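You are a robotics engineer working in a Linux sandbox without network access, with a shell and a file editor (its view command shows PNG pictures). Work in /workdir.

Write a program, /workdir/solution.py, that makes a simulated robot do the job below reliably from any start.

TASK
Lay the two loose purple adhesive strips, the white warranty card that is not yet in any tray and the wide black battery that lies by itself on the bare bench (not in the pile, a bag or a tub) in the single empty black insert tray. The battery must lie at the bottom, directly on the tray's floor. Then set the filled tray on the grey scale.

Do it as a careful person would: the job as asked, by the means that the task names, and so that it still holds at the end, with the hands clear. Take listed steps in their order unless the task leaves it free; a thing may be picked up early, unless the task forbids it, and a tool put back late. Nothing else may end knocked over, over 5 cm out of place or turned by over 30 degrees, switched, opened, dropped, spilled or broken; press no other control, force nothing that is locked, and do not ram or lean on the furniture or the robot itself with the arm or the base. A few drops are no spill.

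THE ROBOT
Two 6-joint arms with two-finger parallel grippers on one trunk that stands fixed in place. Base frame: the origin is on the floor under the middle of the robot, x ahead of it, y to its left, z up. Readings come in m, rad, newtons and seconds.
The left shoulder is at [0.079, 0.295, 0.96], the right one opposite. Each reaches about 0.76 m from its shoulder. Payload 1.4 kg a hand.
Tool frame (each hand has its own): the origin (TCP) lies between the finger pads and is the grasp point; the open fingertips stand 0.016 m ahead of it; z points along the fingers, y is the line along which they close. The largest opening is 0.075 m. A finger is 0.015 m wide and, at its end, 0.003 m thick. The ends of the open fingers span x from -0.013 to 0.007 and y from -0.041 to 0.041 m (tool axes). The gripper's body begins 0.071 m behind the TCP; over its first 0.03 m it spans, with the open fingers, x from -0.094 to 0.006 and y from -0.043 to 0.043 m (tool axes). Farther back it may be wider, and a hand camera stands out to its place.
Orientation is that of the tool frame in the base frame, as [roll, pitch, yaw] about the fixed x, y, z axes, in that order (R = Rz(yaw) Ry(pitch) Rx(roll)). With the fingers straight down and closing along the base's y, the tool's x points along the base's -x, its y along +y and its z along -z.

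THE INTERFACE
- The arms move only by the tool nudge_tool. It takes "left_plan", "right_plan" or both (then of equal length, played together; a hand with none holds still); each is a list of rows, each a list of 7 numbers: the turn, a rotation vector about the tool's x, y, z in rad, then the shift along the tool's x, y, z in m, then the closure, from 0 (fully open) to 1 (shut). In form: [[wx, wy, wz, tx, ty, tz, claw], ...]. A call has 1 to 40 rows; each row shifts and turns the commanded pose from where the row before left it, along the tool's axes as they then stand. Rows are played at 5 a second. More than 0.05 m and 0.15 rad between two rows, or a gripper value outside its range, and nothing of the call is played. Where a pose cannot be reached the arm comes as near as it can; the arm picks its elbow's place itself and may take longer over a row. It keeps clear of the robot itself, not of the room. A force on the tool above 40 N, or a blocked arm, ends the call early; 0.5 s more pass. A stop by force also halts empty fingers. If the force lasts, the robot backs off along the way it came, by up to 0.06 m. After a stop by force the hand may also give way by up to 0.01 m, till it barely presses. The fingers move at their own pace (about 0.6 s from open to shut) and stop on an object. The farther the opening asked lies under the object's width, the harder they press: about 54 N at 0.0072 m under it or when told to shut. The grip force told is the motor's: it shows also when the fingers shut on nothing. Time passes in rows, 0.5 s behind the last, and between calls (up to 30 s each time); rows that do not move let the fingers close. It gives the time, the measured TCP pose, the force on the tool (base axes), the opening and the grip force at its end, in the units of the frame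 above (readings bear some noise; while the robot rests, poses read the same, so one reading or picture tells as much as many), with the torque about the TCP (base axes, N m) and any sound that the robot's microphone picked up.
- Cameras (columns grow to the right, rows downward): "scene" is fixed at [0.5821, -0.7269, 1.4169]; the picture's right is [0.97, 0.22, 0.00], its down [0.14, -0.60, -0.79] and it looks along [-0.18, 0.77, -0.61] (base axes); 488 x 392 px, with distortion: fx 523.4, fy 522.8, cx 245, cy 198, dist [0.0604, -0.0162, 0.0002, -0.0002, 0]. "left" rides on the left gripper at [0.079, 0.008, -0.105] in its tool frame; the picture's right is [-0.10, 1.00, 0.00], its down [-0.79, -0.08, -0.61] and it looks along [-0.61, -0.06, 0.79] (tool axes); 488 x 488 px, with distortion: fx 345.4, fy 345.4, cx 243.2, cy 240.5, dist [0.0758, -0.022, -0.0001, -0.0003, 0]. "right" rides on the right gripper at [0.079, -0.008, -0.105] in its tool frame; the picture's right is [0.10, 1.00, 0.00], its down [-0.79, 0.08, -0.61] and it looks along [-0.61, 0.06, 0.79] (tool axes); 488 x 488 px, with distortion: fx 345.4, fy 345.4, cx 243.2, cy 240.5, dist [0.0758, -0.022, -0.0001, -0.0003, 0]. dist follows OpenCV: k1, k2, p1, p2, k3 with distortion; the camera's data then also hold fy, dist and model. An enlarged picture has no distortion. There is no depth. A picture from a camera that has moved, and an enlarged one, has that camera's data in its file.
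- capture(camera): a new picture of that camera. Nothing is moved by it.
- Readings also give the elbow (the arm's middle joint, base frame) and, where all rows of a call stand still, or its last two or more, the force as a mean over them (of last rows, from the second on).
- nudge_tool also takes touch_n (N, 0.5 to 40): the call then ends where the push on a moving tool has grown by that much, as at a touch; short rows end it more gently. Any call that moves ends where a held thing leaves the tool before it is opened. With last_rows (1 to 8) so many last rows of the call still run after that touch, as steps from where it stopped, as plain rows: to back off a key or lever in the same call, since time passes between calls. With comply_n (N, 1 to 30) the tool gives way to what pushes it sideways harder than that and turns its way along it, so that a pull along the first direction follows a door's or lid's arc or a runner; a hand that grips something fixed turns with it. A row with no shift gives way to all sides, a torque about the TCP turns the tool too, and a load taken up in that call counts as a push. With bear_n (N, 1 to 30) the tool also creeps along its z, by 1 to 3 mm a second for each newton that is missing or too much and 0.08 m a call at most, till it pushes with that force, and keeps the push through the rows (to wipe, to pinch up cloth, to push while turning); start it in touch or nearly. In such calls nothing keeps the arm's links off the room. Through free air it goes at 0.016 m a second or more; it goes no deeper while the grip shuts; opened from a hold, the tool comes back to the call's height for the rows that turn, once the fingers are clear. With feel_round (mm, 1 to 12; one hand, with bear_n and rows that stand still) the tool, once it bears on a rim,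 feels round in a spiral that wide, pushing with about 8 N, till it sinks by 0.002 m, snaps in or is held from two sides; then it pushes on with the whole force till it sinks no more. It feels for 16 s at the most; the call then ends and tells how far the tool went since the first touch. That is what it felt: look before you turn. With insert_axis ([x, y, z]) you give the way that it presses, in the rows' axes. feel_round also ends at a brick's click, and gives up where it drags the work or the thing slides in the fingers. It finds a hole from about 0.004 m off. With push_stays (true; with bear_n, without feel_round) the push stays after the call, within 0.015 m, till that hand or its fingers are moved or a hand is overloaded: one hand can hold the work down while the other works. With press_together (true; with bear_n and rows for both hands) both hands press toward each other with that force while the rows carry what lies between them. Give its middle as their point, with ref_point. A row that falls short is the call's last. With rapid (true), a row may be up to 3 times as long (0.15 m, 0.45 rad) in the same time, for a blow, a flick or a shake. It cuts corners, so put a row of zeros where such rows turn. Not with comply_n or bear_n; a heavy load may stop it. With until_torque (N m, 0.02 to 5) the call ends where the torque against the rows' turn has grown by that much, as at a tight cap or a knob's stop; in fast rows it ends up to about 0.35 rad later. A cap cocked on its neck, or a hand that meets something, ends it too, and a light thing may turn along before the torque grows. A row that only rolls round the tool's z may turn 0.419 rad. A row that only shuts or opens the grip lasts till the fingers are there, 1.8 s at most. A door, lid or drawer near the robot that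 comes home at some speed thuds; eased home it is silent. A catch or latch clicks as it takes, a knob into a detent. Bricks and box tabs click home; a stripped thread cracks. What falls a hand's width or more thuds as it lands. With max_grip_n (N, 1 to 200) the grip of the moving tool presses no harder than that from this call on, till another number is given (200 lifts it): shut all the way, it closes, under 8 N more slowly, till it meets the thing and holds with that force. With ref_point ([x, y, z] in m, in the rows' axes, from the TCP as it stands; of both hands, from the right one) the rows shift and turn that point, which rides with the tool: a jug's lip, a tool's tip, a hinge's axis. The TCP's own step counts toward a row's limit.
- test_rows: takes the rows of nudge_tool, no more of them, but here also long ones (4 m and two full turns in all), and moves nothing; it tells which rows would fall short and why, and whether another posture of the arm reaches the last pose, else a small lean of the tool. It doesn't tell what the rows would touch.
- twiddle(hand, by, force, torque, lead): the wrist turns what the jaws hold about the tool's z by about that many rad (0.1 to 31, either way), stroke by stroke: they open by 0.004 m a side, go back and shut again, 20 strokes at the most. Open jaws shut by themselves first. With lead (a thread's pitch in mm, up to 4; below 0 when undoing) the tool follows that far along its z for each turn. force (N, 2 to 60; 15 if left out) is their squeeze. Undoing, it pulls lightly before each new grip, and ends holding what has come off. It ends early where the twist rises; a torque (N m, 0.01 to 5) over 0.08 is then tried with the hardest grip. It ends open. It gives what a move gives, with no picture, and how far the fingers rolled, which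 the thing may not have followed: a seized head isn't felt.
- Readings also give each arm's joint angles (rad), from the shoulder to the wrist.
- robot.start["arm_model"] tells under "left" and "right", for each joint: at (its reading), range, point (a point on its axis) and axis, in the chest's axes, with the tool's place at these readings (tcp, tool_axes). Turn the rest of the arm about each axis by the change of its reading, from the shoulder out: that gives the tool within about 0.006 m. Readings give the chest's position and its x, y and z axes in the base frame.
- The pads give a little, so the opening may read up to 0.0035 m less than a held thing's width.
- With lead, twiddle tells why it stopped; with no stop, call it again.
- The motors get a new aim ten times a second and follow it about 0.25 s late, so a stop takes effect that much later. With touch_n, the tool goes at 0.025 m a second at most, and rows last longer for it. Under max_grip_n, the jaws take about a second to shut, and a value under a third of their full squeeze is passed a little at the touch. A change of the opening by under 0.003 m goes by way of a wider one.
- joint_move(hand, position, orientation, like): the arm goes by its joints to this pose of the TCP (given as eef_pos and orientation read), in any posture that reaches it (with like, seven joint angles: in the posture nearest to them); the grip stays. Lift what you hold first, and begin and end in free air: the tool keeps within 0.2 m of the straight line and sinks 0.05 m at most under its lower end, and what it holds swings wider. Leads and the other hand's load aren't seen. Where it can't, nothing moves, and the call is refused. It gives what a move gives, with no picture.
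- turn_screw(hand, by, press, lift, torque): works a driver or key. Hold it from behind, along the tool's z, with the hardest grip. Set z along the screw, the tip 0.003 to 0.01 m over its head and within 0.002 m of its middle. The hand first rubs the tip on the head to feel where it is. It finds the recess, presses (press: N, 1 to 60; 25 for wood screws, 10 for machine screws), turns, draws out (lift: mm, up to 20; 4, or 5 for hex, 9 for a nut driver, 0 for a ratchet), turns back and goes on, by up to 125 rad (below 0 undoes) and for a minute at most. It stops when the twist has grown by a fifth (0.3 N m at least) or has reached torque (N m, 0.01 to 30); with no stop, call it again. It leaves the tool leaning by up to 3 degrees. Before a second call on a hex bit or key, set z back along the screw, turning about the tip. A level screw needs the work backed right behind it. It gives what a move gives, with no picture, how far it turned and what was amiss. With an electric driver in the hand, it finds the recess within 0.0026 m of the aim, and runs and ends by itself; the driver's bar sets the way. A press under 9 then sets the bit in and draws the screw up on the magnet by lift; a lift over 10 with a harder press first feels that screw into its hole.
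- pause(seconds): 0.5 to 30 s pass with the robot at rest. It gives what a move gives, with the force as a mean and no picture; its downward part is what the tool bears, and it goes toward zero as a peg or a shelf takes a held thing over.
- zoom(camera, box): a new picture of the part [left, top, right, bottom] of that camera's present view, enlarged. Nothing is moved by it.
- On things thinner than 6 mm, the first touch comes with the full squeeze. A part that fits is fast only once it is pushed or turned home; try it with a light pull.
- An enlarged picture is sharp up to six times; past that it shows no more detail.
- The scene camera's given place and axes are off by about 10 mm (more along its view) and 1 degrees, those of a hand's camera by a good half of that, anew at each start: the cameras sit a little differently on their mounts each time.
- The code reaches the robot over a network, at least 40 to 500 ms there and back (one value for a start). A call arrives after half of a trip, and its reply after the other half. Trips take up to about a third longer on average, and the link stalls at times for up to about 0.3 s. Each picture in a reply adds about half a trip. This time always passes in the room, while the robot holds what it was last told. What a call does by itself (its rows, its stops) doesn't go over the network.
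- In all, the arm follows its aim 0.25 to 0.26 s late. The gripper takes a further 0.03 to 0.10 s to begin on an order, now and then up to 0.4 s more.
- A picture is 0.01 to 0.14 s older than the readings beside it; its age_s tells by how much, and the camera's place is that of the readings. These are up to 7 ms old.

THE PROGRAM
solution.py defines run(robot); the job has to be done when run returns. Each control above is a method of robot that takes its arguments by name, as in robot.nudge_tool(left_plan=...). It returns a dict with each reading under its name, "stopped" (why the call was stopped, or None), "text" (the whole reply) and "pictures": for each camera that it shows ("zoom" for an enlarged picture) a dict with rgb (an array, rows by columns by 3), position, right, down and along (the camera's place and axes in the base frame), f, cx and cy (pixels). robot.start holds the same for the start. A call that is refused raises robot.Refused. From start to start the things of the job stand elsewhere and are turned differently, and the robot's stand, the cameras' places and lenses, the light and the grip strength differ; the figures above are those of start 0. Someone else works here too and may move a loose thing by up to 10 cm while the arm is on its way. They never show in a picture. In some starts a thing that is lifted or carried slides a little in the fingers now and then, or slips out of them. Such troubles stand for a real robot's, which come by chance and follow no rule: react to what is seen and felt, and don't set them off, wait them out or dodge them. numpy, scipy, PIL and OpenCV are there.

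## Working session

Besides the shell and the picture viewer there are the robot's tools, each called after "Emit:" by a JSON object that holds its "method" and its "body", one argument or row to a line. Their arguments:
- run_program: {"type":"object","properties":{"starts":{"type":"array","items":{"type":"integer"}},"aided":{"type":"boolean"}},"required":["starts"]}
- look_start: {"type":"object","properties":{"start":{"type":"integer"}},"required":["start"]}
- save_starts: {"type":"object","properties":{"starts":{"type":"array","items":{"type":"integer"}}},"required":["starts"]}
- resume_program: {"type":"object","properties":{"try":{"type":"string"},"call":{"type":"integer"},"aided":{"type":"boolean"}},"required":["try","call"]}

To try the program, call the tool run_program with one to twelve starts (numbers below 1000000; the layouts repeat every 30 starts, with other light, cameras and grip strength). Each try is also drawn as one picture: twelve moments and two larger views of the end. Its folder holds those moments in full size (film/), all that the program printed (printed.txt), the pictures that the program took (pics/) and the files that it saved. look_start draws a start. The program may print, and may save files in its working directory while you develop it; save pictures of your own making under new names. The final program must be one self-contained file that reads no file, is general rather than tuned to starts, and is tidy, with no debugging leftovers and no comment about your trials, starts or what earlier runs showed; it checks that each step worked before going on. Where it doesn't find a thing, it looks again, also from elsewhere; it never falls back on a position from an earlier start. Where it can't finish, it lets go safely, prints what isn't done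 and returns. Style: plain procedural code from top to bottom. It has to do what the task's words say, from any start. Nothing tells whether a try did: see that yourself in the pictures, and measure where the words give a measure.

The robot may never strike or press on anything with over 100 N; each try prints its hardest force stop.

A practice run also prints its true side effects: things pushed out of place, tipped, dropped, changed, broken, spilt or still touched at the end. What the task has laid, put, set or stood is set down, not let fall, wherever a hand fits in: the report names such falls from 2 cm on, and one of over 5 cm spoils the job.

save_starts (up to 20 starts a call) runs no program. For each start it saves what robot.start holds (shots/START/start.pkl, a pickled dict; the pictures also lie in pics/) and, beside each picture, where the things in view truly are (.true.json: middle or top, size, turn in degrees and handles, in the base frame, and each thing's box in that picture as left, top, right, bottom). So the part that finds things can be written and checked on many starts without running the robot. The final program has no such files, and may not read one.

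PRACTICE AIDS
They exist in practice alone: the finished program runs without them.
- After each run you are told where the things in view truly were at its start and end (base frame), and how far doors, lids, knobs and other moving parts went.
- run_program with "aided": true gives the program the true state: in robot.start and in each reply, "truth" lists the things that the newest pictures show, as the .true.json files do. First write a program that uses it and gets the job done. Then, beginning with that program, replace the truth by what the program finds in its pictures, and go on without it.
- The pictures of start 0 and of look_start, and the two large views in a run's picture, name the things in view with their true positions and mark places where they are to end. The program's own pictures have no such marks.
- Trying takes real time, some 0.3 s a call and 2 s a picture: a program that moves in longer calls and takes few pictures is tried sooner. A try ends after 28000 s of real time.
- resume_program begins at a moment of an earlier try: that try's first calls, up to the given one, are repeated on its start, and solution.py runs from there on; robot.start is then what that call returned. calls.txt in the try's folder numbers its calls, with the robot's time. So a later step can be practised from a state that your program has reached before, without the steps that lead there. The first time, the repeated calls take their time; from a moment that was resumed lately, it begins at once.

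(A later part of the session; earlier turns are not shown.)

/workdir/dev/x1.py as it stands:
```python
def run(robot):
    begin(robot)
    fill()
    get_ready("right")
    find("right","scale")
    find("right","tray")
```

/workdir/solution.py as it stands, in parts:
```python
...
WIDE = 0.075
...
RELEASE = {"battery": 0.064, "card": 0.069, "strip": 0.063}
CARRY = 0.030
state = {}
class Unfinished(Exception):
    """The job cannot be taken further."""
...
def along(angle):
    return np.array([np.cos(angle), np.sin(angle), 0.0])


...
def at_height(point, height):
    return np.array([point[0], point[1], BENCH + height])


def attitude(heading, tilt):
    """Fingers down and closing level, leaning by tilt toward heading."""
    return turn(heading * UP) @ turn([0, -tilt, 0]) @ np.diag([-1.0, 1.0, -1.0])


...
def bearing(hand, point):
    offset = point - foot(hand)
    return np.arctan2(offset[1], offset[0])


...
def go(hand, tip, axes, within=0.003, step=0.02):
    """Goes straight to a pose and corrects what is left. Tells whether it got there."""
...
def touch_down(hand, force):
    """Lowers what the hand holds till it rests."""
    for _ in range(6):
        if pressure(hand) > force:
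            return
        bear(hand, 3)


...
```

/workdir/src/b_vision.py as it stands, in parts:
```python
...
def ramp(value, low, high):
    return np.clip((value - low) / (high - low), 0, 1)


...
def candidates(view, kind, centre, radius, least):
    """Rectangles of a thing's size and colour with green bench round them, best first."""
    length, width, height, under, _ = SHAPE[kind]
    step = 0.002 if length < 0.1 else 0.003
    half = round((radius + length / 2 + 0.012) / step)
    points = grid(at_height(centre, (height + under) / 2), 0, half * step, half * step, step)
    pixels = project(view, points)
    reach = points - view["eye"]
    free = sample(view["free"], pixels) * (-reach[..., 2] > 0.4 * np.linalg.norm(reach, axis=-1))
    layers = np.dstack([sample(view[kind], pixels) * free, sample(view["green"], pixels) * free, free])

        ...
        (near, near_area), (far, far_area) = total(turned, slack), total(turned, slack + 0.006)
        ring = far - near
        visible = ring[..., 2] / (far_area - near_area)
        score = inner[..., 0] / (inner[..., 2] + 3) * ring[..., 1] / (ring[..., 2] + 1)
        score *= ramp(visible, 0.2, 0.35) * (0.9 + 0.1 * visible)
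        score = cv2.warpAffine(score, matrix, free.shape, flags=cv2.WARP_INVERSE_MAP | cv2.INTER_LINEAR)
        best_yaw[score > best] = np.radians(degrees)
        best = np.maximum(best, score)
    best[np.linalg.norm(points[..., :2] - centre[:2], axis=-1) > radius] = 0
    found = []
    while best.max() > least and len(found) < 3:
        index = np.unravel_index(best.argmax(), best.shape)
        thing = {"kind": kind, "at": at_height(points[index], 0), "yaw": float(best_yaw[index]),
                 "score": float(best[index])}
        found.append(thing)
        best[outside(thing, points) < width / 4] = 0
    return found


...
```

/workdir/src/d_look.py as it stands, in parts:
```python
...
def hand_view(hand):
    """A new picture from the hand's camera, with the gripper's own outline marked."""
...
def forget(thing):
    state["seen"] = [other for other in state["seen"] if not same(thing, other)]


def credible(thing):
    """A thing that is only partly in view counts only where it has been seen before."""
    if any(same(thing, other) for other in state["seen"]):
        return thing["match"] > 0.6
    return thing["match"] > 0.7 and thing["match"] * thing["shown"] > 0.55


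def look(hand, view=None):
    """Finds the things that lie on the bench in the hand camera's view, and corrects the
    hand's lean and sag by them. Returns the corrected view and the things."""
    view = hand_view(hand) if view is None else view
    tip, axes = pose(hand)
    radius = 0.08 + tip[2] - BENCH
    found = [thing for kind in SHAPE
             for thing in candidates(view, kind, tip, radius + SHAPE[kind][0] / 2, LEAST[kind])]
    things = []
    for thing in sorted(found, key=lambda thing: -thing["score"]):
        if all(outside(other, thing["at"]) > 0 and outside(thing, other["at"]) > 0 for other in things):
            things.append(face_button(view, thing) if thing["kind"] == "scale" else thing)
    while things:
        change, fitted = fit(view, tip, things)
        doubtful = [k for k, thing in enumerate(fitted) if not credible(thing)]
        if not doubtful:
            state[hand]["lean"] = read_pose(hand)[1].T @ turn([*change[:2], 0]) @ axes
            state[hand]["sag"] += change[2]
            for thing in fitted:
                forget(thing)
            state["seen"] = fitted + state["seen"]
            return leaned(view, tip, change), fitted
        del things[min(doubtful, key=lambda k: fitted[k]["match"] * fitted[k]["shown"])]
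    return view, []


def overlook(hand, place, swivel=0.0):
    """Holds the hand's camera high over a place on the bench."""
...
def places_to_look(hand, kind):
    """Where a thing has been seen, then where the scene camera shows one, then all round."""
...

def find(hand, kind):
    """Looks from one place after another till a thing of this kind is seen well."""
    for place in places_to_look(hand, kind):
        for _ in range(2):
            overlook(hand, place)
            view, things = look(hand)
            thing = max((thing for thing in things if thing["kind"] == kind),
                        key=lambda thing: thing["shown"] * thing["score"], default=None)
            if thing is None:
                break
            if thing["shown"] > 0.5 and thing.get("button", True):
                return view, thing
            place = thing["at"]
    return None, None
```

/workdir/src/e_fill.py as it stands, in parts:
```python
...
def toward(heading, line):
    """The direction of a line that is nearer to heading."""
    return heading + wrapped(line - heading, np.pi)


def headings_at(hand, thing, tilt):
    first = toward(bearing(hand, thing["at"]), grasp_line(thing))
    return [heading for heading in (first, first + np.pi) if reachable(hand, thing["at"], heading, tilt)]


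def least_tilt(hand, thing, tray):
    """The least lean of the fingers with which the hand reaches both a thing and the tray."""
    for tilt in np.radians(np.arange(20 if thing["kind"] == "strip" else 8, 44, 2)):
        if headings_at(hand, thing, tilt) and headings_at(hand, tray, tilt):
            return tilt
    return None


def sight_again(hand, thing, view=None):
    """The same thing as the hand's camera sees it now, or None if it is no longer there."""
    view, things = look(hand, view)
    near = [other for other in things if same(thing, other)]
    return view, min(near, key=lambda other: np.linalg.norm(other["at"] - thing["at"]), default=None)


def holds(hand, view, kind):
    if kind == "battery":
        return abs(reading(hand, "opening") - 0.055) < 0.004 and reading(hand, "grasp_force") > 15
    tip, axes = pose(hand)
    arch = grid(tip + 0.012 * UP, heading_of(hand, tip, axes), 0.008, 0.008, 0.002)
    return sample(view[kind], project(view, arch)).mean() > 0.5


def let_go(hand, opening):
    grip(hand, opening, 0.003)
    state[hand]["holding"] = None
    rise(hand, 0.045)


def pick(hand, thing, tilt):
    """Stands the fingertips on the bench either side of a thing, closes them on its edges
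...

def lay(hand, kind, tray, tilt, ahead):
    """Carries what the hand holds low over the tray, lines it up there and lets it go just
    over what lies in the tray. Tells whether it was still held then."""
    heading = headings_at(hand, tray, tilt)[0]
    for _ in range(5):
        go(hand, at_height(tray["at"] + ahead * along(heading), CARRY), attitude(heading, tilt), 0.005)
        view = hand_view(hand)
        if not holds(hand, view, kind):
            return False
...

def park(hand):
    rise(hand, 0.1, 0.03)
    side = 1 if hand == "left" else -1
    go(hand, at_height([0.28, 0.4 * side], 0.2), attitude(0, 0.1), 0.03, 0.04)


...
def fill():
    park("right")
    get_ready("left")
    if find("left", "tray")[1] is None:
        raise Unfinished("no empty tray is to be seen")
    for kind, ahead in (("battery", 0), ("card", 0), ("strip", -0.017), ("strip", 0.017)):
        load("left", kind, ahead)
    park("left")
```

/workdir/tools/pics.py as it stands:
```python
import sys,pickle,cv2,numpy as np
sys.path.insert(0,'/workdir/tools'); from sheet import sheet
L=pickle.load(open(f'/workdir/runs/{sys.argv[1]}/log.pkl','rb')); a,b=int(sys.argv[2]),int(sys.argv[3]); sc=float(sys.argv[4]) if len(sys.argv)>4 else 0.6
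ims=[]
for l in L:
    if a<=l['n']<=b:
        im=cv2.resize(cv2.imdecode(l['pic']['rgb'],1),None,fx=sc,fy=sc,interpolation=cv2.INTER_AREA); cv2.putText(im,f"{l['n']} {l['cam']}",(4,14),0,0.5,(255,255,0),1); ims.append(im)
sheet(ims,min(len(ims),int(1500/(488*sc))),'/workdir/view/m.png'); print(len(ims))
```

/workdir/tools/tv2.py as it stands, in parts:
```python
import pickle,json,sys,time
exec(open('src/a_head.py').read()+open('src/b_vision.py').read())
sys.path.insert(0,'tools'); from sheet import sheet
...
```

Emit:
{"method": "run_program", "body": {
  "starts": [7,5],
  "aided": true
}}

```text
start 7: the program ran to its end; ended at 250 s after 164 calls; force stops 0; side effects: strip is still touched; picture: runs/014_start7/film.png
truly, at the start (base frame, m): wide battery middle [0.445, -0.021, 0.762], turned -45.0 degrees; insert top [0.324, 0.115, 0.762], turned -45.0 degrees; adhesive strip middle [0.499, 0.145, 0.76], its own corners [[0.467, 0.139, 0.76], [0.486, 0.116, 0.76], [0.53, 0.151, 0.76], [0.511, 0.174, 0.76]], 100% lying open; adhesive strip middle [0.534, 0.117, 0.76], its own corners [[0.504, 0.105, 0.76], [0.527, 0.086, 0.76], [0.564, 0.128, 0.76], [0.541, 0.148, 0.76]], 100% lying open; warranty card middle [0.453, 0.198, 0.76], its own corners [[0.405, 0.191, 0.76], [0.454, 0.15, 0.76], [0.5, 0.205, 0.76], [0.451, 0.246, 0.76]], 100% lying open; insert tray middle [0.325, 0.113, 0.767], turned -45.0 degrees; check scale middle [0.569, -0.184, 0.769], turned 101.0 degrees; phone battery middle [0.531, 0.405, 0.821], turned -173.0 degrees; phone battery middle [0.533, 0.406, 0.816], turned -170.0 degrees; phone battery middle [0.532, 0.401, 0.807], turned -165.0 degrees; phone battery middle [0.533, 0.405, 0.812], turned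 -169.0 degrees; phone battery middle [0.536, 0.403, 0.803], turned -164.0 degrees; phone battery middle [0.535, 0.398, 0.794], turned -156.0 degrees; phone battery middle [0.536, 0.402, 0.798], turned -163.0 degrees; phone battery middle [0.536, 0.396, 0.789], turned -157.0 degrees; phone battery middle [0.536, 0.394, 0.785], turned -157.0 degrees
truly, at the end (base frame, m): adhesive strip middle [0.454, 0.071, 0.905], its own corners [[0.431, 0.058, 0.897], [0.458, 0.045, 0.894], [0.476, 0.085, 0.894], [0.449, 0.098, 0.899]], 91% lying open; insert tray middle [0.325, 0.113, 0.767], turned -45.0 degrees; check scale middle [0.569, -0.184, 0.769], turned 101.0 degrees; phone battery middle [0.61, 0.062, 0.765], turned 45.0 degrees; returns tub middle [0.626, 0.046, 0.785], turned -45.0 degrees; phone battery middle [0.642, 0.03, 0.765], turned 46.0 degrees; check scale tare button middle [0.62, -0.121, 0.779], slid to -0.0 (shut 0.0, open 0.002); rejects tub middle [0.725, -0.053, 0.785], turned -45.0 degrees; packed carton middle [0.761, 0.191, 0.811], turned -55.0 degrees; packed carton middle [0.763, 0.186, 0.791], turned -50.0 degrees; packed carton middle [0.764, 0.191, 0.77], turned -53.0 degrees
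truly, parts that move: check scale tare button slides from 0 (shut) to 2 (open) mm: -0 at the start, -0 to -0 on the way, -0 at the end
EXC

start 5: the program ran to its end; ended at 216 s after 150 calls; force stops 0; side effects: card is still touched; picture: runs/014_start5/film.png
truly, at the start (base frame, m): wide battery middle [0.481, -0.057, 0.762], turned -45.0 degrees; insert top [0.359, 0.079, 0.762], turned -45.0 degrees; adhesive strip middle [0.534, 0.11, 0.76], its own corners [[0.503, 0.104, 0.76], [0.522, 0.08, 0.76], [0.565, 0.116, 0.76], [0.546, 0.139, 0.76]], 100% lying open; adhesive strip middle [0.569, 0.081, 0.76], its own corners [[0.54, 0.07, 0.76], [0.562, 0.05, 0.76], [0.599, 0.093, 0.76], [0.576, 0.112, 0.76]], 100% lying open; warranty card middle [0.488, 0.163, 0.76], its own corners [[0.44, 0.156, 0.76], [0.489, 0.114, 0.76], [0.536, 0.17, 0.76], [0.487, 0.211, 0.76]], 100% lying open; insert tray middle [0.361, 0.078, 0.767], turned -45.0 degrees; check scale middle [0.616, -0.255, 0.769], turned 90.0 degrees; short battery middle [0.564, 0.416, 0.794], turned -67.0 degrees; short battery middle [0.561, 0.422, 0.767], turned -57.0 degrees; short battery middle [0.571, 0.417, 0.771], turned -60.0 degrees; short battery middle [0.559, 0.424, 0.762], turned -56.0 degrees; phone battery middle [0.645, 0.027, 0.765], turned 45.0 degrees; returns tub middle [0.661, 0.011, 0.785], turned -45.0 degrees; phone battery middle [0.677, -0.006, 0.765], turned 46.0 degrees
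truly, at the end (base frame, m): wide battery middle [0.364, 0.076, 0.764], turned -45.0 degrees; insert top [0.359, 0.079, 0.762], turned -45.0 degrees; adhesive strip middle [0.534, 0.11, 0.76], its own corners [[0.503, 0.104, 0.76], [0.522, 0.08, 0.76], [0.565, 0.116, 0.76], [0.546, 0.139, 0.76]], 100% lying open; adhesive strip middle [0.569, 0.081, 0.76], its own corners [[0.54, 0.07, 0.76], [0.562, 0.05, 0.76], [0.599, 0.093, 0.76], [0.576, 0.112, 0.76]], 100% lying open; warranty card middle [0.204, 0.029, 0.919], its own corners [[0.21, 0.074, 0.921], [0.16, 0.046, 0.921], [0.197, -0.012, 0.9], [0.246, 0.013, 0.908]], 92% lying open; insert tray middle [0.361, 0.078, 0.767], turned -45.0 degrees; check scale middle [0.616, -0.255, 0.769], turned 90.0 degrees
truly, parts that move: check scale tare button slides from 0 (shut) to 2 (open) mm: -0 at the start, -0 to -0 on the way, -0 at the end
EXC
```

```bash
cd /workdir; for r in 014_start7 014_start5; do echo == $r; grep -v "TRUTH" runs/$r/out.txt | cut -c1-210 | awk '/> lay/{p=1} p' | grep -v "look (left) = (view (<strip" | head -48; done
```

```text
== 014_start7
[40]  > lay (left battery <tray 0.328,0.106 y131 s0.96 m0.90 v0.7> 0.140 0)
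[43]   < holds (left battery) = True tip=[0.329,0.106,0.032] Fz=-0.2 w=0.0552
[43]   < look (left) = (view (<tray 0.330,0.109 y131 s0.93 m0.96 v0.5>)) lean=[-0.5  0.1  0.2] sag=1.4 h=31
[48]   < touch_down (left 4) = None tip=[0.330,0.108,0.004] Fz=4.3 w=0.0552
[49]   < holds (left battery) = True tip=[0.330,0.108,0.004] Fz=4.3 w=0.0552
[52]  < lay  = True 
[53]  < look (left) = (view (<tray 0.330,0.108 y131 s0.94 m0.98 v0.6> <card 0.458,0.183 y136 s0.71 m1.00 v0.2>)) lean=[-0.1  0.1  0.1] sag=1.6 h=46
[53] < load  = None 
[53] > load (left card 0)
[53]  > find (left card)
[56]   < look (left) = (view (<card 0.459,0.195 y45 s0.99 m1.00 v1.0> <strip 0.501,0.138 y35 s0.96 m0.95 v1.0> <strip 0.535,0.107 y45 s0.93 m0.95 v0.9> <tray 0.325,0.123 y129 s0.90 m0.86 v0.3>)) lean=[-0.7 -1.7
[56]  < find  = (view <card 0.459,0.195 y45 s0.99 m1.00 v1.0>) 
[56]  < least_tilt (left) = 0.140 
[56]  > pick (left <card 0.459,0.195 y45 s0.99 m1.00 v1.0> 0.140)
[59]   < look (left None) = (view (<card 0.453,0.201 y46 s0.98 m1.00 v1.0> <strip 0.495,0.145 y34 s0.95 m0.95 v1.0> <strip 0.528,0.114 y45 s0.93 m0.97 v0.7>)) lean=[ 0.2 -0.8  0. ] sag=0.1 h=43
[61]   < look (left None) = (view (<card 0.452,0.200 y46 s0.99 m1.00 v1.0> <strip 0.494,0.144 y35 s0.95 m0.95 v1.0> <strip 0.528,0.113 y47 s0.80 m0.92 v0.2>)) lean=[ 0.3 -0.8 -0. ] sag=0.5 h=15
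[74]   < press_evenly (left 9 0.798) = None tip=[0.453,0.201,-0.000] Fz=8.5 w=0.0746
[75]   STOPPED stopped in row 3 (left hand): the held thing left the tool; the commanded pose is now the measured one
[79]   < holds (left card) = True tip=[0.452,0.199,0.030] Fz=-1.4 w=0.0529
[79]  < pick  = True 
[79]  > lay (left card <tray 0.325,0.123 y129 s0.90 m0.86 v0.3> 0.140 0)
[82]   < holds (left card) = True tip=[0.326,0.121,0.033] Fz=0.2 w=0.0529
[82]   < look (left) = (view (<tray 0.327,0.108 y130 s0.93 m0.91 v0.4>)) lean=[-0.1  0.   0. ] sag=1.7 h=34
[84]   < holds (left card) = True tip=[0.325,0.110,0.030] Fz=0.1 w=0.0529
[84]   < look (left) = (view (<tray 0.328,0.108 y130 s0.93 m1.00 v0.2>)) lean=[-0.5  0.4  0.1] sag=1.6 h=30
[89]   < holds (left card) = True tip=[0.329,0.107,0.008] Fz=2.0 w=0.0529
[92]  < lay  = True 
[93]  < look (left) = (view (<tray 0.330,0.109 y131 s0.94 m0.98 v0.5>)) lean=[0.1 0.2 0. ] sag=1.7 h=45
[93] < load  = None 
[93] > load (left strip -0.017)
[93]  > find (left strip)
[96]  < find  = (view <strip 0.502,0.138 y35 s0.95 m0.95 v1.0>) 
[96]  < least_tilt (left) = 0.349 
[96]  > pick (left <strip 0.502,0.138 y35 s0.95 m0.95 v1.0> 0.349)
[99]   < look (left None) = (view (<strip 0.504,0.141 y34 s0.97 m0.98 v1.0> <strip 0.538,0.110 y45 s0.96 m0.95 v1.0>)) lean=[ 0.7  0.1 -0.1] sag=-0.2 h=38
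[105]   < look (left None) = (view (<strip 0.503,0.139 y34 s0.96 m0.95 v1.0> <strip 0.537,0.108 y45 s0.96 m0.95 v1.0>)) lean=[ 0.7  0.2 -0.1] sag=-0.7 h=12
[110]   < press_evenly (left 9 -0.979) = None tip=[0.502,0.140,0.000] Fz=7.8 w=0.0747
[115]   < holds (left strip) = True tip=[0.505,0.140,0.032] Fz=-1.9 w=0.0443
[115]  < pick  = True 
[115]  > lay (left strip <tray 0.330,0.109 y131 s0.94 m0.98 v0.5> 0.349 -0.017)
[117]   < holds (left strip) = True tip=[0.322,0.121,0.032] Fz=-1.4 w=0.0443
[117]   < look (left) = (view (<tray 0.327,0.109 y131 s0.94 m0.98 v0.5>)) lean=[ 0.5  0.2 -0. ] sag=0.4 h=33
[121]   < holds (left strip) = True tip=[0.315,0.122,0.010] Fz=1.8 w=0.0443
[124]  < lay  = True 
[125]  < look (left) = (view (<tray 0.328,0.108 y130 s0.94 m0.96 v0.6>)) lean=[0.3 0.2 0.1] sag=0.5 h=46
[125] < load  = None 
[125] > load (left strip 0.017)
[125]  > find (left strip)
== 014_start5
[35]  > lay (left battery <tray 0.378,0.074 y131 s0.93 m1.00 v0.4> 0.419 0)
[37]   < holds (left battery) = True tip=[0.381,0.073,0.029] Fz=-1.3 w=0.0548
[37]   < look (left) = (view (<card 0.500,0.150 y137 s0.88 m1.00 v0.3>)) lean=[ 2.  -2.5 -1.7] sag=-0.4 h=29
[37]   > find (left tray)
[40]    < look (left) = (view (<card 0.499,0.151 y45 s0.99 m1.00 v1.0> <strip 0.540,0.094 y35 s0.74 m0.67 v0.2>)) lean=[ 0.8 -1.4 -1.7] sag=-2.8 h=156
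[42]    < look (left) = (view (<card 0.502,0.163 y46 s0.94 m1.00 v0.5> <strip 0.544,0.107 y35 s0.91 m0.95 v0.9>)) lean=[ 2.2 -2.4 -2.4] sag=-1.7 h=143
[44]    < look (left) = (view (<card 0.498,0.150 y46 s0.97 m1.00 v1.0> <tray 0.367,0.075 y131 s0.92 m0.98 v0.4> <strip 0.539,0.094 y35 s0.84 m1.00 v0.3>)) lean=[ 1.1 -1.1 -2.4] sag=-0.1 h=153
[46]    < look (left) = (view (<card 0.498,0.153 y46 s0.98 m1.00 v1.0> <tray 0.367,0.077 y131 s0.89 m1.00 v0.3>)) lean=[ 1.  -0.8 -2.4] sag=1.1 h=154
[51]    < look (left) = (view (<card 0.498,0.151 y47 s0.97 m1.00 v0.9> <tray 0.367,0.074 y132 s0.92 m1.00 v0.4> <strip 0.541,0.095 y38 s0.87 m1.00 v0.3>)) lean=[ 0.8 -1.3 -3. ] sag=-1.2 h=145
[53]    < look (left) = (view (<card 0.498,0.155 y47 s0.99 m1.00 v1.0> <tray 0.367,0.077 y132 s0.89 m1.00 v0.3> <strip 0.541,0.099 y36 s0.81 m0.75 v0.2>)) lean=[ 1.  -1.1 -3. ] sag=0.5 h=155
[55]    < look (left) = (view (<card 0.495,0.155 y47 s0.95 m1.00 v0.6>)) lean=[ 0.7 -1.1 -3. ] sag=-0.9 h=145
[57]    < look (left) = (view (<card 0.498,0.162 y47 s0.90 m0.98 v0.7> <tray 0.367,0.085 y132 s0.87 m0.82 v0.4>)) lean=[ 0.9 -1.3 -3.1] sag=-1.5 h=156
[59]    < look (left) = (view (<card 0.497,0.153 y47 s0.97 m1.00 v0.8>)) lean=[ 0.6 -1.2 -3.1] sag=-2.0 h=142
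[63]    < look (left) = (view (<card 0.503,0.160 y47 s0.94 m1.00 v0.6> <strip 0.581,0.075 y49 s0.88 m0.96 v0.5> <strip 0.547,0.105 y37 s0.85 m0.86 v0.7>)) lean=[ 1.1 -1.9 -3.2] sag=-2.3 h=141
[69]    < look (left) = (view (<tray 0.376,0.070 y132 s0.92 m0.79 v0.6>)) lean=[ 1.1 -2.5 -3.4] sag=-3.6 h=150
[69]   < find  = (view <tray 0.376,0.070 y132 s0.92 m0.79 v0.6>) 
[71]   < holds (left battery) = True tip=[0.375,0.071,0.032] Fz=-0.5 w=0.0548
[71]   < look (left) = (view (<tray 0.375,0.071 y133 s0.93 m1.00 v0.3> <card 0.494,0.155 y137 s0.81 m1.00 v0.2>)) lean=[ 1.4 -0.8 -3.5] sag=-0.1 h=35
[76]   < touch_down (left 4) = None tip=[0.375,0.071,0.005] Fz=4.3 w=0.0548
[77]   < holds (left battery) = True tip=[0.375,0.071,0.005] Fz=4.3 w=0.0548
[80]  < lay  = True 
[81]  < look (left) = (view (<tray 0.370,0.076 y133 s0.94 m0.95 v0.6> <card 0.496,0.154 y137 s0.88 m1.00 v0.3>)) lean=[ 1.2 -1.1 -3.5] sag=0.2 h=45
[81] < load  = None 
[81] > load (left card 0)
[81]  > find (left card)
[84]   < look (left) = (view (<card 0.497,0.162 y47 s0.99 m1.00 v1.0> <strip 0.541,0.107 y37 s0.93 m0.95 v1.0> <strip 0.576,0.077 y47 s0.93 m0.95 v0.9> <tray 0.365,0.084 y132 s0.92 m0.88 v0.4>)) lean=[ 1.  -2.5
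[84]  < find  = (view <card 0.497,0.162 y47 s0.99 m1.00 v1.0>) 
[84]  < least_tilt (left) = 0.140 
[84]  > pick (left <card 0.497,0.162 y47 s0.99 m1.00 v1.0> 0.140)
[87]   < look (left None) = (view (<card 0.488,0.167 y47 s0.98 m1.00 v1.0> <strip 0.566,0.082 y46 s0.95 m0.98 v1.0> <strip 0.532,0.112 y36 s0.93 m0.89 v1.0>)) lean=[ 2.   0.1 -3.6] sag=1.4 h=41
[91]   < look (left None) = (view (<card 0.487,0.164 y47 s0.98 m1.00 v1.0> <strip 0.531,0.109 y36 s0.95 m0.93 v1.0> <strip 0.565,0.079 y46 s0.90 m0.95 v0.5>)) lean=[ 2.   0.2 -3.6] sag=0.5 h=11
[105]   < press_evenly (left 9 0.822) = None tip=[0.484,0.164,-0.000] Fz=8.5 w=0.0748
[110]   < holds (left card) = True tip=[0.489,0.164,0.031] Fz=-1.2 w=0.0532
[110]  < pick  = True 
[110]  > lay (left card <tray 0.365,0.084 y132 s0.92 m0.88 v0.4> 0.140 0)
[112]   < holds (left card) = True tip=[0.367,0.085,0.033] Fz=-1.3 w=0.0532
[112]   < look (left) = (view ()) lean=[ 2.   0.2 -3.6] sag=0.5 h=33
[112]   > find (left tray)
[115]    < look (left) = (view (<tray 0.364,0.076 y133 s0.92 m1.00 v0.4>)) lean=[ 2.4 -0.2 -3.6] sag=1.0 h=152
[117]    < look (left) = (view (<tray 0.362,0.074 y133 s0.92 m1.00 v0.4> <strip 0.529,0.096 y37 s0.79 m0.83 v0.2>)) lean=[ 3.1 -0.3 -3.6] sag=1.7 h=157
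[121]    < look (left) = (view (<tray 0.366,0.071 y133 s0.93 m1.00 v0.4> <strip 0.537,0.092 y37 s0.85 m0.92 v0.2>)) lean=[ 2.9 -1.7 -3.5] sag=4.0 h=146
[123]    < look (left) = (view (<tray 0.367,0.073 y133 s0.93 m1.00 v0.4> <strip 0.540,0.095 y39 s0.85 m1.00 v0.3>)) lean=[ 2.9 -1.8 -3.5] sag=3.7 h=151
[128]    < look (left) = (view (<tray 0.367,0.071 y132 s0.92 m0.82 v0.4> <strip 0.540,0.091 y36 s0.81 m0.92 v0.2>)) lean=[ 2.8 -1.7 -3.3] sag=6.2 h=155
[130]    < look (left) = (view (<tray 0.368,0.073 y132 s0.92 m1.00 v0.4> <strip 0.543,0.095 y40 s0.85 m1.00 v0.3>)) lean=[ 2.5 -2.1 -3.3] sag=3.3 h=150
[132]    < look (left) = (view (<tray 0.366,0.072 y133 s0.89 m1.00 v0.3>)) lean=[ 3.  -2.  -3.3] sag=3.4 h=146
[134]    < look (left) = (view (<tray 0.366,0.070 y132 s0.92 m1.00 v0.4>)) lean=[ 3.1 -2.2 -3.3] sag=2.4 h=153
[136]    < look (left) = (view (<tray 0.370,0.083 y132 s0.93 m0.93 v0.4>)) lean=[ 1.5 -2.5 -3.2] sag=-2.3 h=150
[138]    < look (left) = (view (<tray 0.366,0.074 y132 s0.93 m1.00 v0.4>)) lean=[ 1.4 -2.1 -3.2] sag=1.1 h=146
```

```bash
cd /workdir && awk '/load \(left strip 0.017/{p=1} p' runs/014_start7/out.txt | cut -c1-230 | head -20; python3 tools/pics.py 014_start5 30 120 0.5
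```

```text
[125] > load (left strip 0.017)
[125]  > find (left strip)
[127]   < look (left) = (view (<strip 0.537,0.111 y45 s0.96 m0.98 v1.0>)) lean=[ 0.4 -0.1  0.1] sag=1.3 h=160
[127]  < find  = (view <strip 0.537,0.111 y45 s0.96 m0.98 v1.0>) 
[127]  < least_tilt (left) = 0.349 
[127]  > pick (left <strip 0.537,0.111 y45 s0.96 m0.98 v1.0> 0.349)
[130]   < look (left None) = (view (<strip 0.540,0.114 y44 s0.98 m0.98 v1.0>)) lean=[ 0.7  0.5 -0.1] sag=-0.6 h=38
[132]   < look (left None) = (view (<strip 0.539,0.114 y44 s0.95 m0.93 v1.0>)) lean=[ 0.7  0.3 -0.1] sag=-0.9 h=13
[137]   < press_evenly (left 9 -0.799) = None tip=[0.538,0.115,-0.000] Fz=9.4 w=0.0752
[138]   STOPPED stopped in row 7 (left hand): the held thing left the tool; the commanded pose is now the measured one
[142]   < holds (left strip) = True tip=[0.540,0.113,0.031] Fz=-0.5 w=0.0429
[142]  < pick  = True 
        TRUTH batt[0.324, 0.12, 0.764] y-47 t0 stri[0.312, 0.128, 0.768] top0.77 stri[0.534, 0.116, 0.798] top0.805 card[0.326, 0.118, 0.766] top0.766 tray[0.325, 0.113, 0.767] y-45 t0
[142]  > lay (left strip <tray 0.328,0.108 y130 s0.94 m0.96 v0.6> 0.349 0.017)
[144]   < holds (left strip) = True tip=[0.342,0.096,0.032] Fz=-0.7 w=0.0469
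[144]   < look (left) = (view ()) lean=[ 0.7  0.3 -0.1] sag=-0.9 h=32
[144]   > find (left tray)
[147]    < look (left) = (view (<tray 0.323,0.107 y131 s0.93 m1.00 v0.3>)) lean=[ 1.   0.2 -0.1] sag=5.1 h=158
[149]    < look (left) = (view (<tray 0.323,0.106 y131 s0.94 m1.00 v0.3>)) lean=[ 1.3  0.2 -0.1] sag=4.8 h=155
[151]    < look (left) = (view (<tray 0.322,0.108 y131 s0.93 m1.00 v0.4>)) lean=[ 1.1  0.2 -0.1] sag=3.0 h=146
29
```

View /workdir/view/m.png

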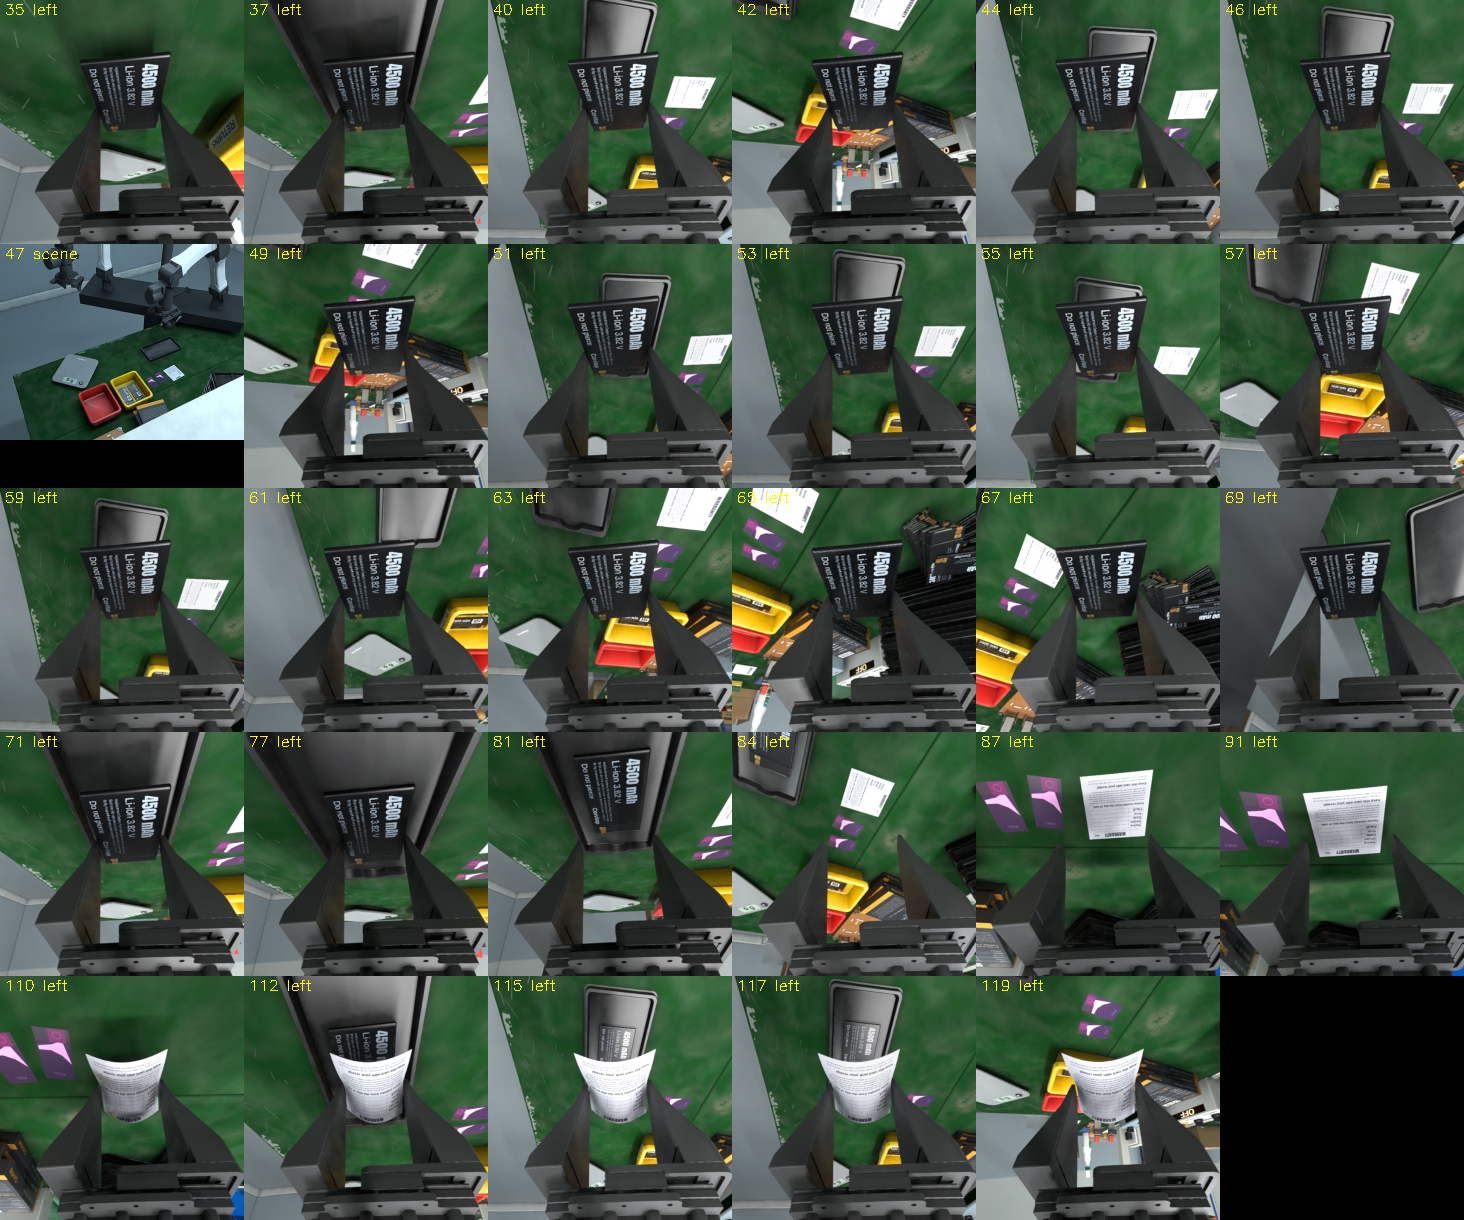

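```bash
cd /workdir && python3 - <<'EOF'
s=open('src/b_vision.py').read()
s=s.replace('''    """Rectangles of a thing's size and colour with green bench round them, best first."""''','''    """Rectangles of a thing's size and colour with green bench round them, best first.
    Where the picture leaves the place open, the one at which it was last seen wins."""''')
s=s.replace('''    best[np.linalg.norm(points[..., :2] - centre[:2], axis=-1) > radius] = 0
''','''    best[np.linalg.norm(points[..., :2] - centre[:2], axis=-1) > radius] = 0
    for known in [thing for thing in state["seen"] if thing["kind"] == kind][:2]:
        best *= 1 + 0.08 * ramp(np.linalg.norm(points[..., :2] - known["at"][:2], axis=-1), 0.03, 0)
''')
open('src/b_vision.py','w').write(s)
s=open('src/d_look.py').read()
s=s.replace('''def credible(thing):''','''def remember(thing):
    forget(thing)
    state["seen"].insert(0, thing)


def credible(thing):''')
s=s.replace('''            for thing in fitted:
                forget(thing)
            state["seen"] = fitted + state["seen"]
''','''            for thing in fitted:
                remember(thing)
''')
a=s.index('def find(')
s=s[:a]+'''def find(hand, kind):
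    """Looks from one place after another till a thing of this kind is seen well. A full hand
    looks from either side, past what it holds."""
    for place in places_to_look(hand, kind):
        for side in (0.11, -0.11) if state[hand]["holding"] else (0, 0):
            overlook(hand, place + side * along(bearing(hand, place) + np.pi / 2))
            view, things = look(hand)
            thing = max((thing for thing in things if thing["kind"] == kind),
                        key=lambda thing: thing["shown"] * thing["score"], default=None)
            if thing and thing["shown"] > 0.5 and thing.get("button", True):
                return view, thing
            if thing:
                place = thing["at"]
            elif not side:
                break
    return None, None


'''
open('src/d_look.py','w').write(s)
s=open('src/e_fill.py').read()
s=s.replace('''    view, things = look(hand, view)
''','''    remember(thing)
    view, things = look(hand, view)
''')
a=s.index('def lay('); b=s.index('def park')
s=s[:a]+'''def line_up(hand, tilt, ahead):
    """Brings a full hand low over the tray, by way of a place from which its near end shows.
    Gives the heading there, or None if the hand has lost what it held."""
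    for _ in range(3):
        headings = headings_at(hand, state["tray"], tilt)
        if not headings:
            raise Unfinished("the tray is out of reach")
        heading = headings[0]
        for offset in (-0.04, ahead):
            go(hand, at_height(state["tray"]["at"] + offset * along(heading), CARRY), attitude(heading, tilt), 0.005)
            view = hand_view(hand)
            if not holds(hand, view, state[hand]["holding"]):
                return None
            seen = sight_again(hand, state["tray"], view)[1]
            if seen is None:
                state["tray"] = find_tray(hand)[1]
                break
            shift = np.linalg.norm(seen["at"] - state["tray"]["at"])
            state["tray"], heading = seen, toward(heading, seen["yaw"])
        else:
            if shift < 0.01:
                return heading
    raise Unfinished("the hand cannot be lined up with the tray")


def lay(hand, tilt, ahead):
    """Lets what the hand holds go just over what lies in the tray, so that the fingertips
    drag nothing. Tells whether it was still held then."""
    kind = state[hand]["holding"]
    heading = line_up(hand, tilt, ahead)
    if heading is None:
        return False
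    spot = state["tray"]["at"] + ahead * along(heading)
    go(hand, at_height(spot, 0.018), attitude(heading, tilt), 0.002, 0.008)
    go(hand, at_height(spot, 0.005 if kind == "battery" else 0.009), attitude(heading, tilt), 0.0025, 0.005)
    if kind == "battery":
        touch_down(hand, 4)
    held = holds(hand, hand_view(hand), kind)
    let_go(hand, RELEASE[kind])
    return held


def find_tray(hand):
    view, tray = find(hand, "tray")
    if tray is None:
        raise Unfinished("the tray is not to be seen")
    return view, tray


def load(hand, kind, ahead):
    for _ in range(5):
        thing = find(hand, kind)[1]
        if thing is None:
            raise Unfinished(f"no loose {kind} is to be seen")
        tilt = least_tilt(hand, thing, state["tray"])
        if tilt is None:
            raise Unfinished(f"the {kind} is out of reach")
        if pick(hand, thing, tilt) and lay(hand, tilt, ahead):
            state["tray"] = sight_again(hand, state["tray"])[1] or state["tray"]
            return
        let_go(hand, WIDE)
    raise Unfinished(f"the {kind} does not stay in the hand")


'''+s[b:]
s=s.replace('''    if find("left", "tray")[1] is None:
        raise Unfinished("no empty tray is to be seen")
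''','''    state["tray"] = find_tray("left")[1]
''')
open('src/e_fill.py','w').write(s)
EOF
cat src/{a_head,b_vision,c_arm,d_look,e_fill}.py dev/x1.py src/z_dev.py > solution.py; python3 -c "import solution"
```

```text
(no output)
```

Emit:
{"method": "run_program", "body": {
  "starts": [7,5],
  "aided": true
}}

```text
start 7: the program ran to its end; ended at 79 s after 52 calls; force stops 0; side effects: wide battery is still touched; picture: runs/015_start7/film.png
truly, at the start (base frame, m): wide battery middle [0.445, -0.021, 0.762], turned -45.0 degrees; insert top [0.324, 0.115, 0.762], turned -45.0 degrees; adhesive strip middle [0.499, 0.145, 0.76], its own corners [[0.467, 0.139, 0.76], [0.486, 0.116, 0.76], [0.53, 0.151, 0.76], [0.511, 0.174, 0.76]], 100% lying open; adhesive strip middle [0.534, 0.117, 0.76], its own corners [[0.504, 0.105, 0.76], [0.527, 0.086, 0.76], [0.564, 0.128, 0.76], [0.541, 0.148, 0.76]], 100% lying open; warranty card middle [0.453, 0.198, 0.76], its own corners [[0.405, 0.191, 0.76], [0.454, 0.15, 0.76], [0.5, 0.205, 0.76], [0.451, 0.246, 0.76]], 100% lying open; insert tray middle [0.325, 0.113, 0.767], turned -45.0 degrees; check scale middle [0.569, -0.184, 0.769], turned 101.0 degrees; phone battery middle [0.531, 0.405, 0.821], turned -173.0 degrees; phone battery middle [0.533, 0.406, 0.816], turned -170.0 degrees; phone battery middle [0.532, 0.401, 0.807], turned -165.0 degrees; phone battery middle [0.533, 0.405, 0.812], turned -169.0 degrees; phone battery middle [0.536, 0.403, 0.803], turned -164.0 degrees; phone battery middle [0.535, 0.398, 0.794], turned -156.0 degrees; phone battery middle [0.536, 0.402, 0.798], turned -163.0 degrees; phone battery middle [0.536, 0.396, 0.789], turned -157.0 degrees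; phone battery middle [0.536, 0.394, 0.785], turned -157.0 degrees
truly, at the end (base frame, m): wide battery middle [0.339, 0.215, 0.916], turned -12.0 degrees; insert top [0.324, 0.115, 0.762], turned -45.0 degrees; adhesive strip middle [0.534, 0.117, 0.76], its own corners [[0.504, 0.105, 0.76], [0.527, 0.086, 0.76], [0.564, 0.128, 0.76], [0.541, 0.148, 0.76]], 100% lying open; insert tray middle [0.325, 0.113, 0.767], turned -45.0 degrees; check scale middle [0.569, -0.184, 0.769], turned 101.0 degrees; phone battery middle [0.535, 0.398, 0.794], turned -156.0 degrees; phone battery middle [0.536, 0.396, 0.789], turned -157.0 degrees; phone battery middle [0.536, 0.394, 0.785], turned -157.0 degrees; phone battery middle [0.536, 0.395, 0.78], turned -154.0 degrees; phone battery middle [0.536, 0.393, 0.776], turned -151.0 degrees; phone battery middle [0.535, 0.393, 0.771], turned -150.0 degrees; phone battery middle [0.533, 0.4, 0.767], turned -147.0 degrees; phone battery middle [0.537, 0.438, 0.825], turned -89.0 degrees; phone battery middle [0.532, 0.402, 0.762], turned -145.0 degrees; phone battery middle [0.61, 0.062, 0.765], turned 45.0 degrees; returns tub middle [0.626, 0.046, 0.785], turned -45.0 degrees
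truly, parts that move: check scale tare button slides from 0 (shut) to 2 (open) mm: -0 at the start, -0 to -0 on the way, -0 at the end
EXC

start 5: the program ran to its end; ended at 246 s after 167 calls; force stops 0; side effects: none; picture: runs/015_start5/film.png
truly, at the start (base frame, m): wide battery middle [0.481, -0.057, 0.762], turned -45.0 degrees; insert top [0.359, 0.079, 0.762], turned -45.0 degrees; adhesive strip middle [0.534, 0.11, 0.76], its own corners [[0.503, 0.104, 0.76], [0.522, 0.08, 0.76], [0.565, 0.116, 0.76], [0.546, 0.139, 0.76]], 100% lying open; adhesive strip middle [0.569, 0.081, 0.76], its own corners [[0.54, 0.07, 0.76], [0.562, 0.05, 0.76], [0.599, 0.093, 0.76], [0.576, 0.112, 0.76]], 100% lying open; warranty card middle [0.488, 0.163, 0.76], its own corners [[0.44, 0.156, 0.76], [0.489, 0.114, 0.76], [0.536, 0.17, 0.76], [0.487, 0.211, 0.76]], 100% lying open; insert tray middle [0.361, 0.078, 0.767], turned -45.0 degrees; check scale middle [0.616, -0.255, 0.769], turned 90.0 degrees; short battery middle [0.564, 0.416, 0.794], turned -67.0 degrees; short battery middle [0.561, 0.422, 0.767], turned -57.0 degrees; short battery middle [0.571, 0.417, 0.771], turned -60.0 degrees; short battery middle [0.559, 0.424, 0.762], turned -56.0 degrees; phone battery middle [0.645, 0.027, 0.765], turned 45.0 degrees; returns tub middle [0.661, 0.011, 0.785], turned -45.0 degrees; phone battery middle [0.677, -0.006, 0.765], turned 46.0 degrees
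truly, at the end (base frame, m): wide battery middle [0.362, 0.088, 0.764], turned -44.0 degrees; insert top [0.359, 0.079, 0.762], turned -45.0 degrees; adhesive strip middle [0.37, 0.067, 0.767], its own corners [[0.34, 0.057, 0.767], [0.361, 0.036, 0.767], [0.401, 0.076, 0.767], [0.38, 0.097, 0.767]], 100% lying open; adhesive strip middle [0.351, 0.095, 0.767], its own corners [[0.321, 0.085, 0.767], [0.343, 0.064, 0.767], [0.382, 0.105, 0.767], [0.36, 0.125, 0.767]], 100% lying open; warranty card middle [0.365, 0.088, 0.766], its own corners [[0.36, 0.136, 0.766], [0.317, 0.09, 0.766], [0.369, 0.04, 0.766], [0.413, 0.087, 0.766]], 100% lying open; insert tray middle [0.361, 0.078, 0.767], turned -45.0 degrees; check scale middle [0.616, -0.255, 0.769], turned 90.0 degrees; short battery middle [0.567, 0.421, 0.821], turned -81.0 degrees; phone battery middle [0.566, 0.37, 0.821], turned -173.0 degrees; phone battery middle [0.573, 0.403, 0.825], turned -89.0 degrees; short battery middle [0.564, 0.419, 0.807], turned -75.0 degrees; short battery middle [0.57, 0.422, 0.816], turned -81.0 degrees; phone battery middle [0.645, 0.027, 0.765], turned 45.0 degrees; phone battery middle [0.568, 0.37, 0.816], turned -170.0 degrees; phone battery middle [0.569, 0.369, 0.812], turned -169.0 degrees; short battery middle [0.572, 0.422, 0.812], turned -80.0 degrees
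truly, parts that move: check scale tare button slides from 0 (shut) to 2 (open) mm: -0 at the start, -0 to -0 on the way, -0 at the end
```

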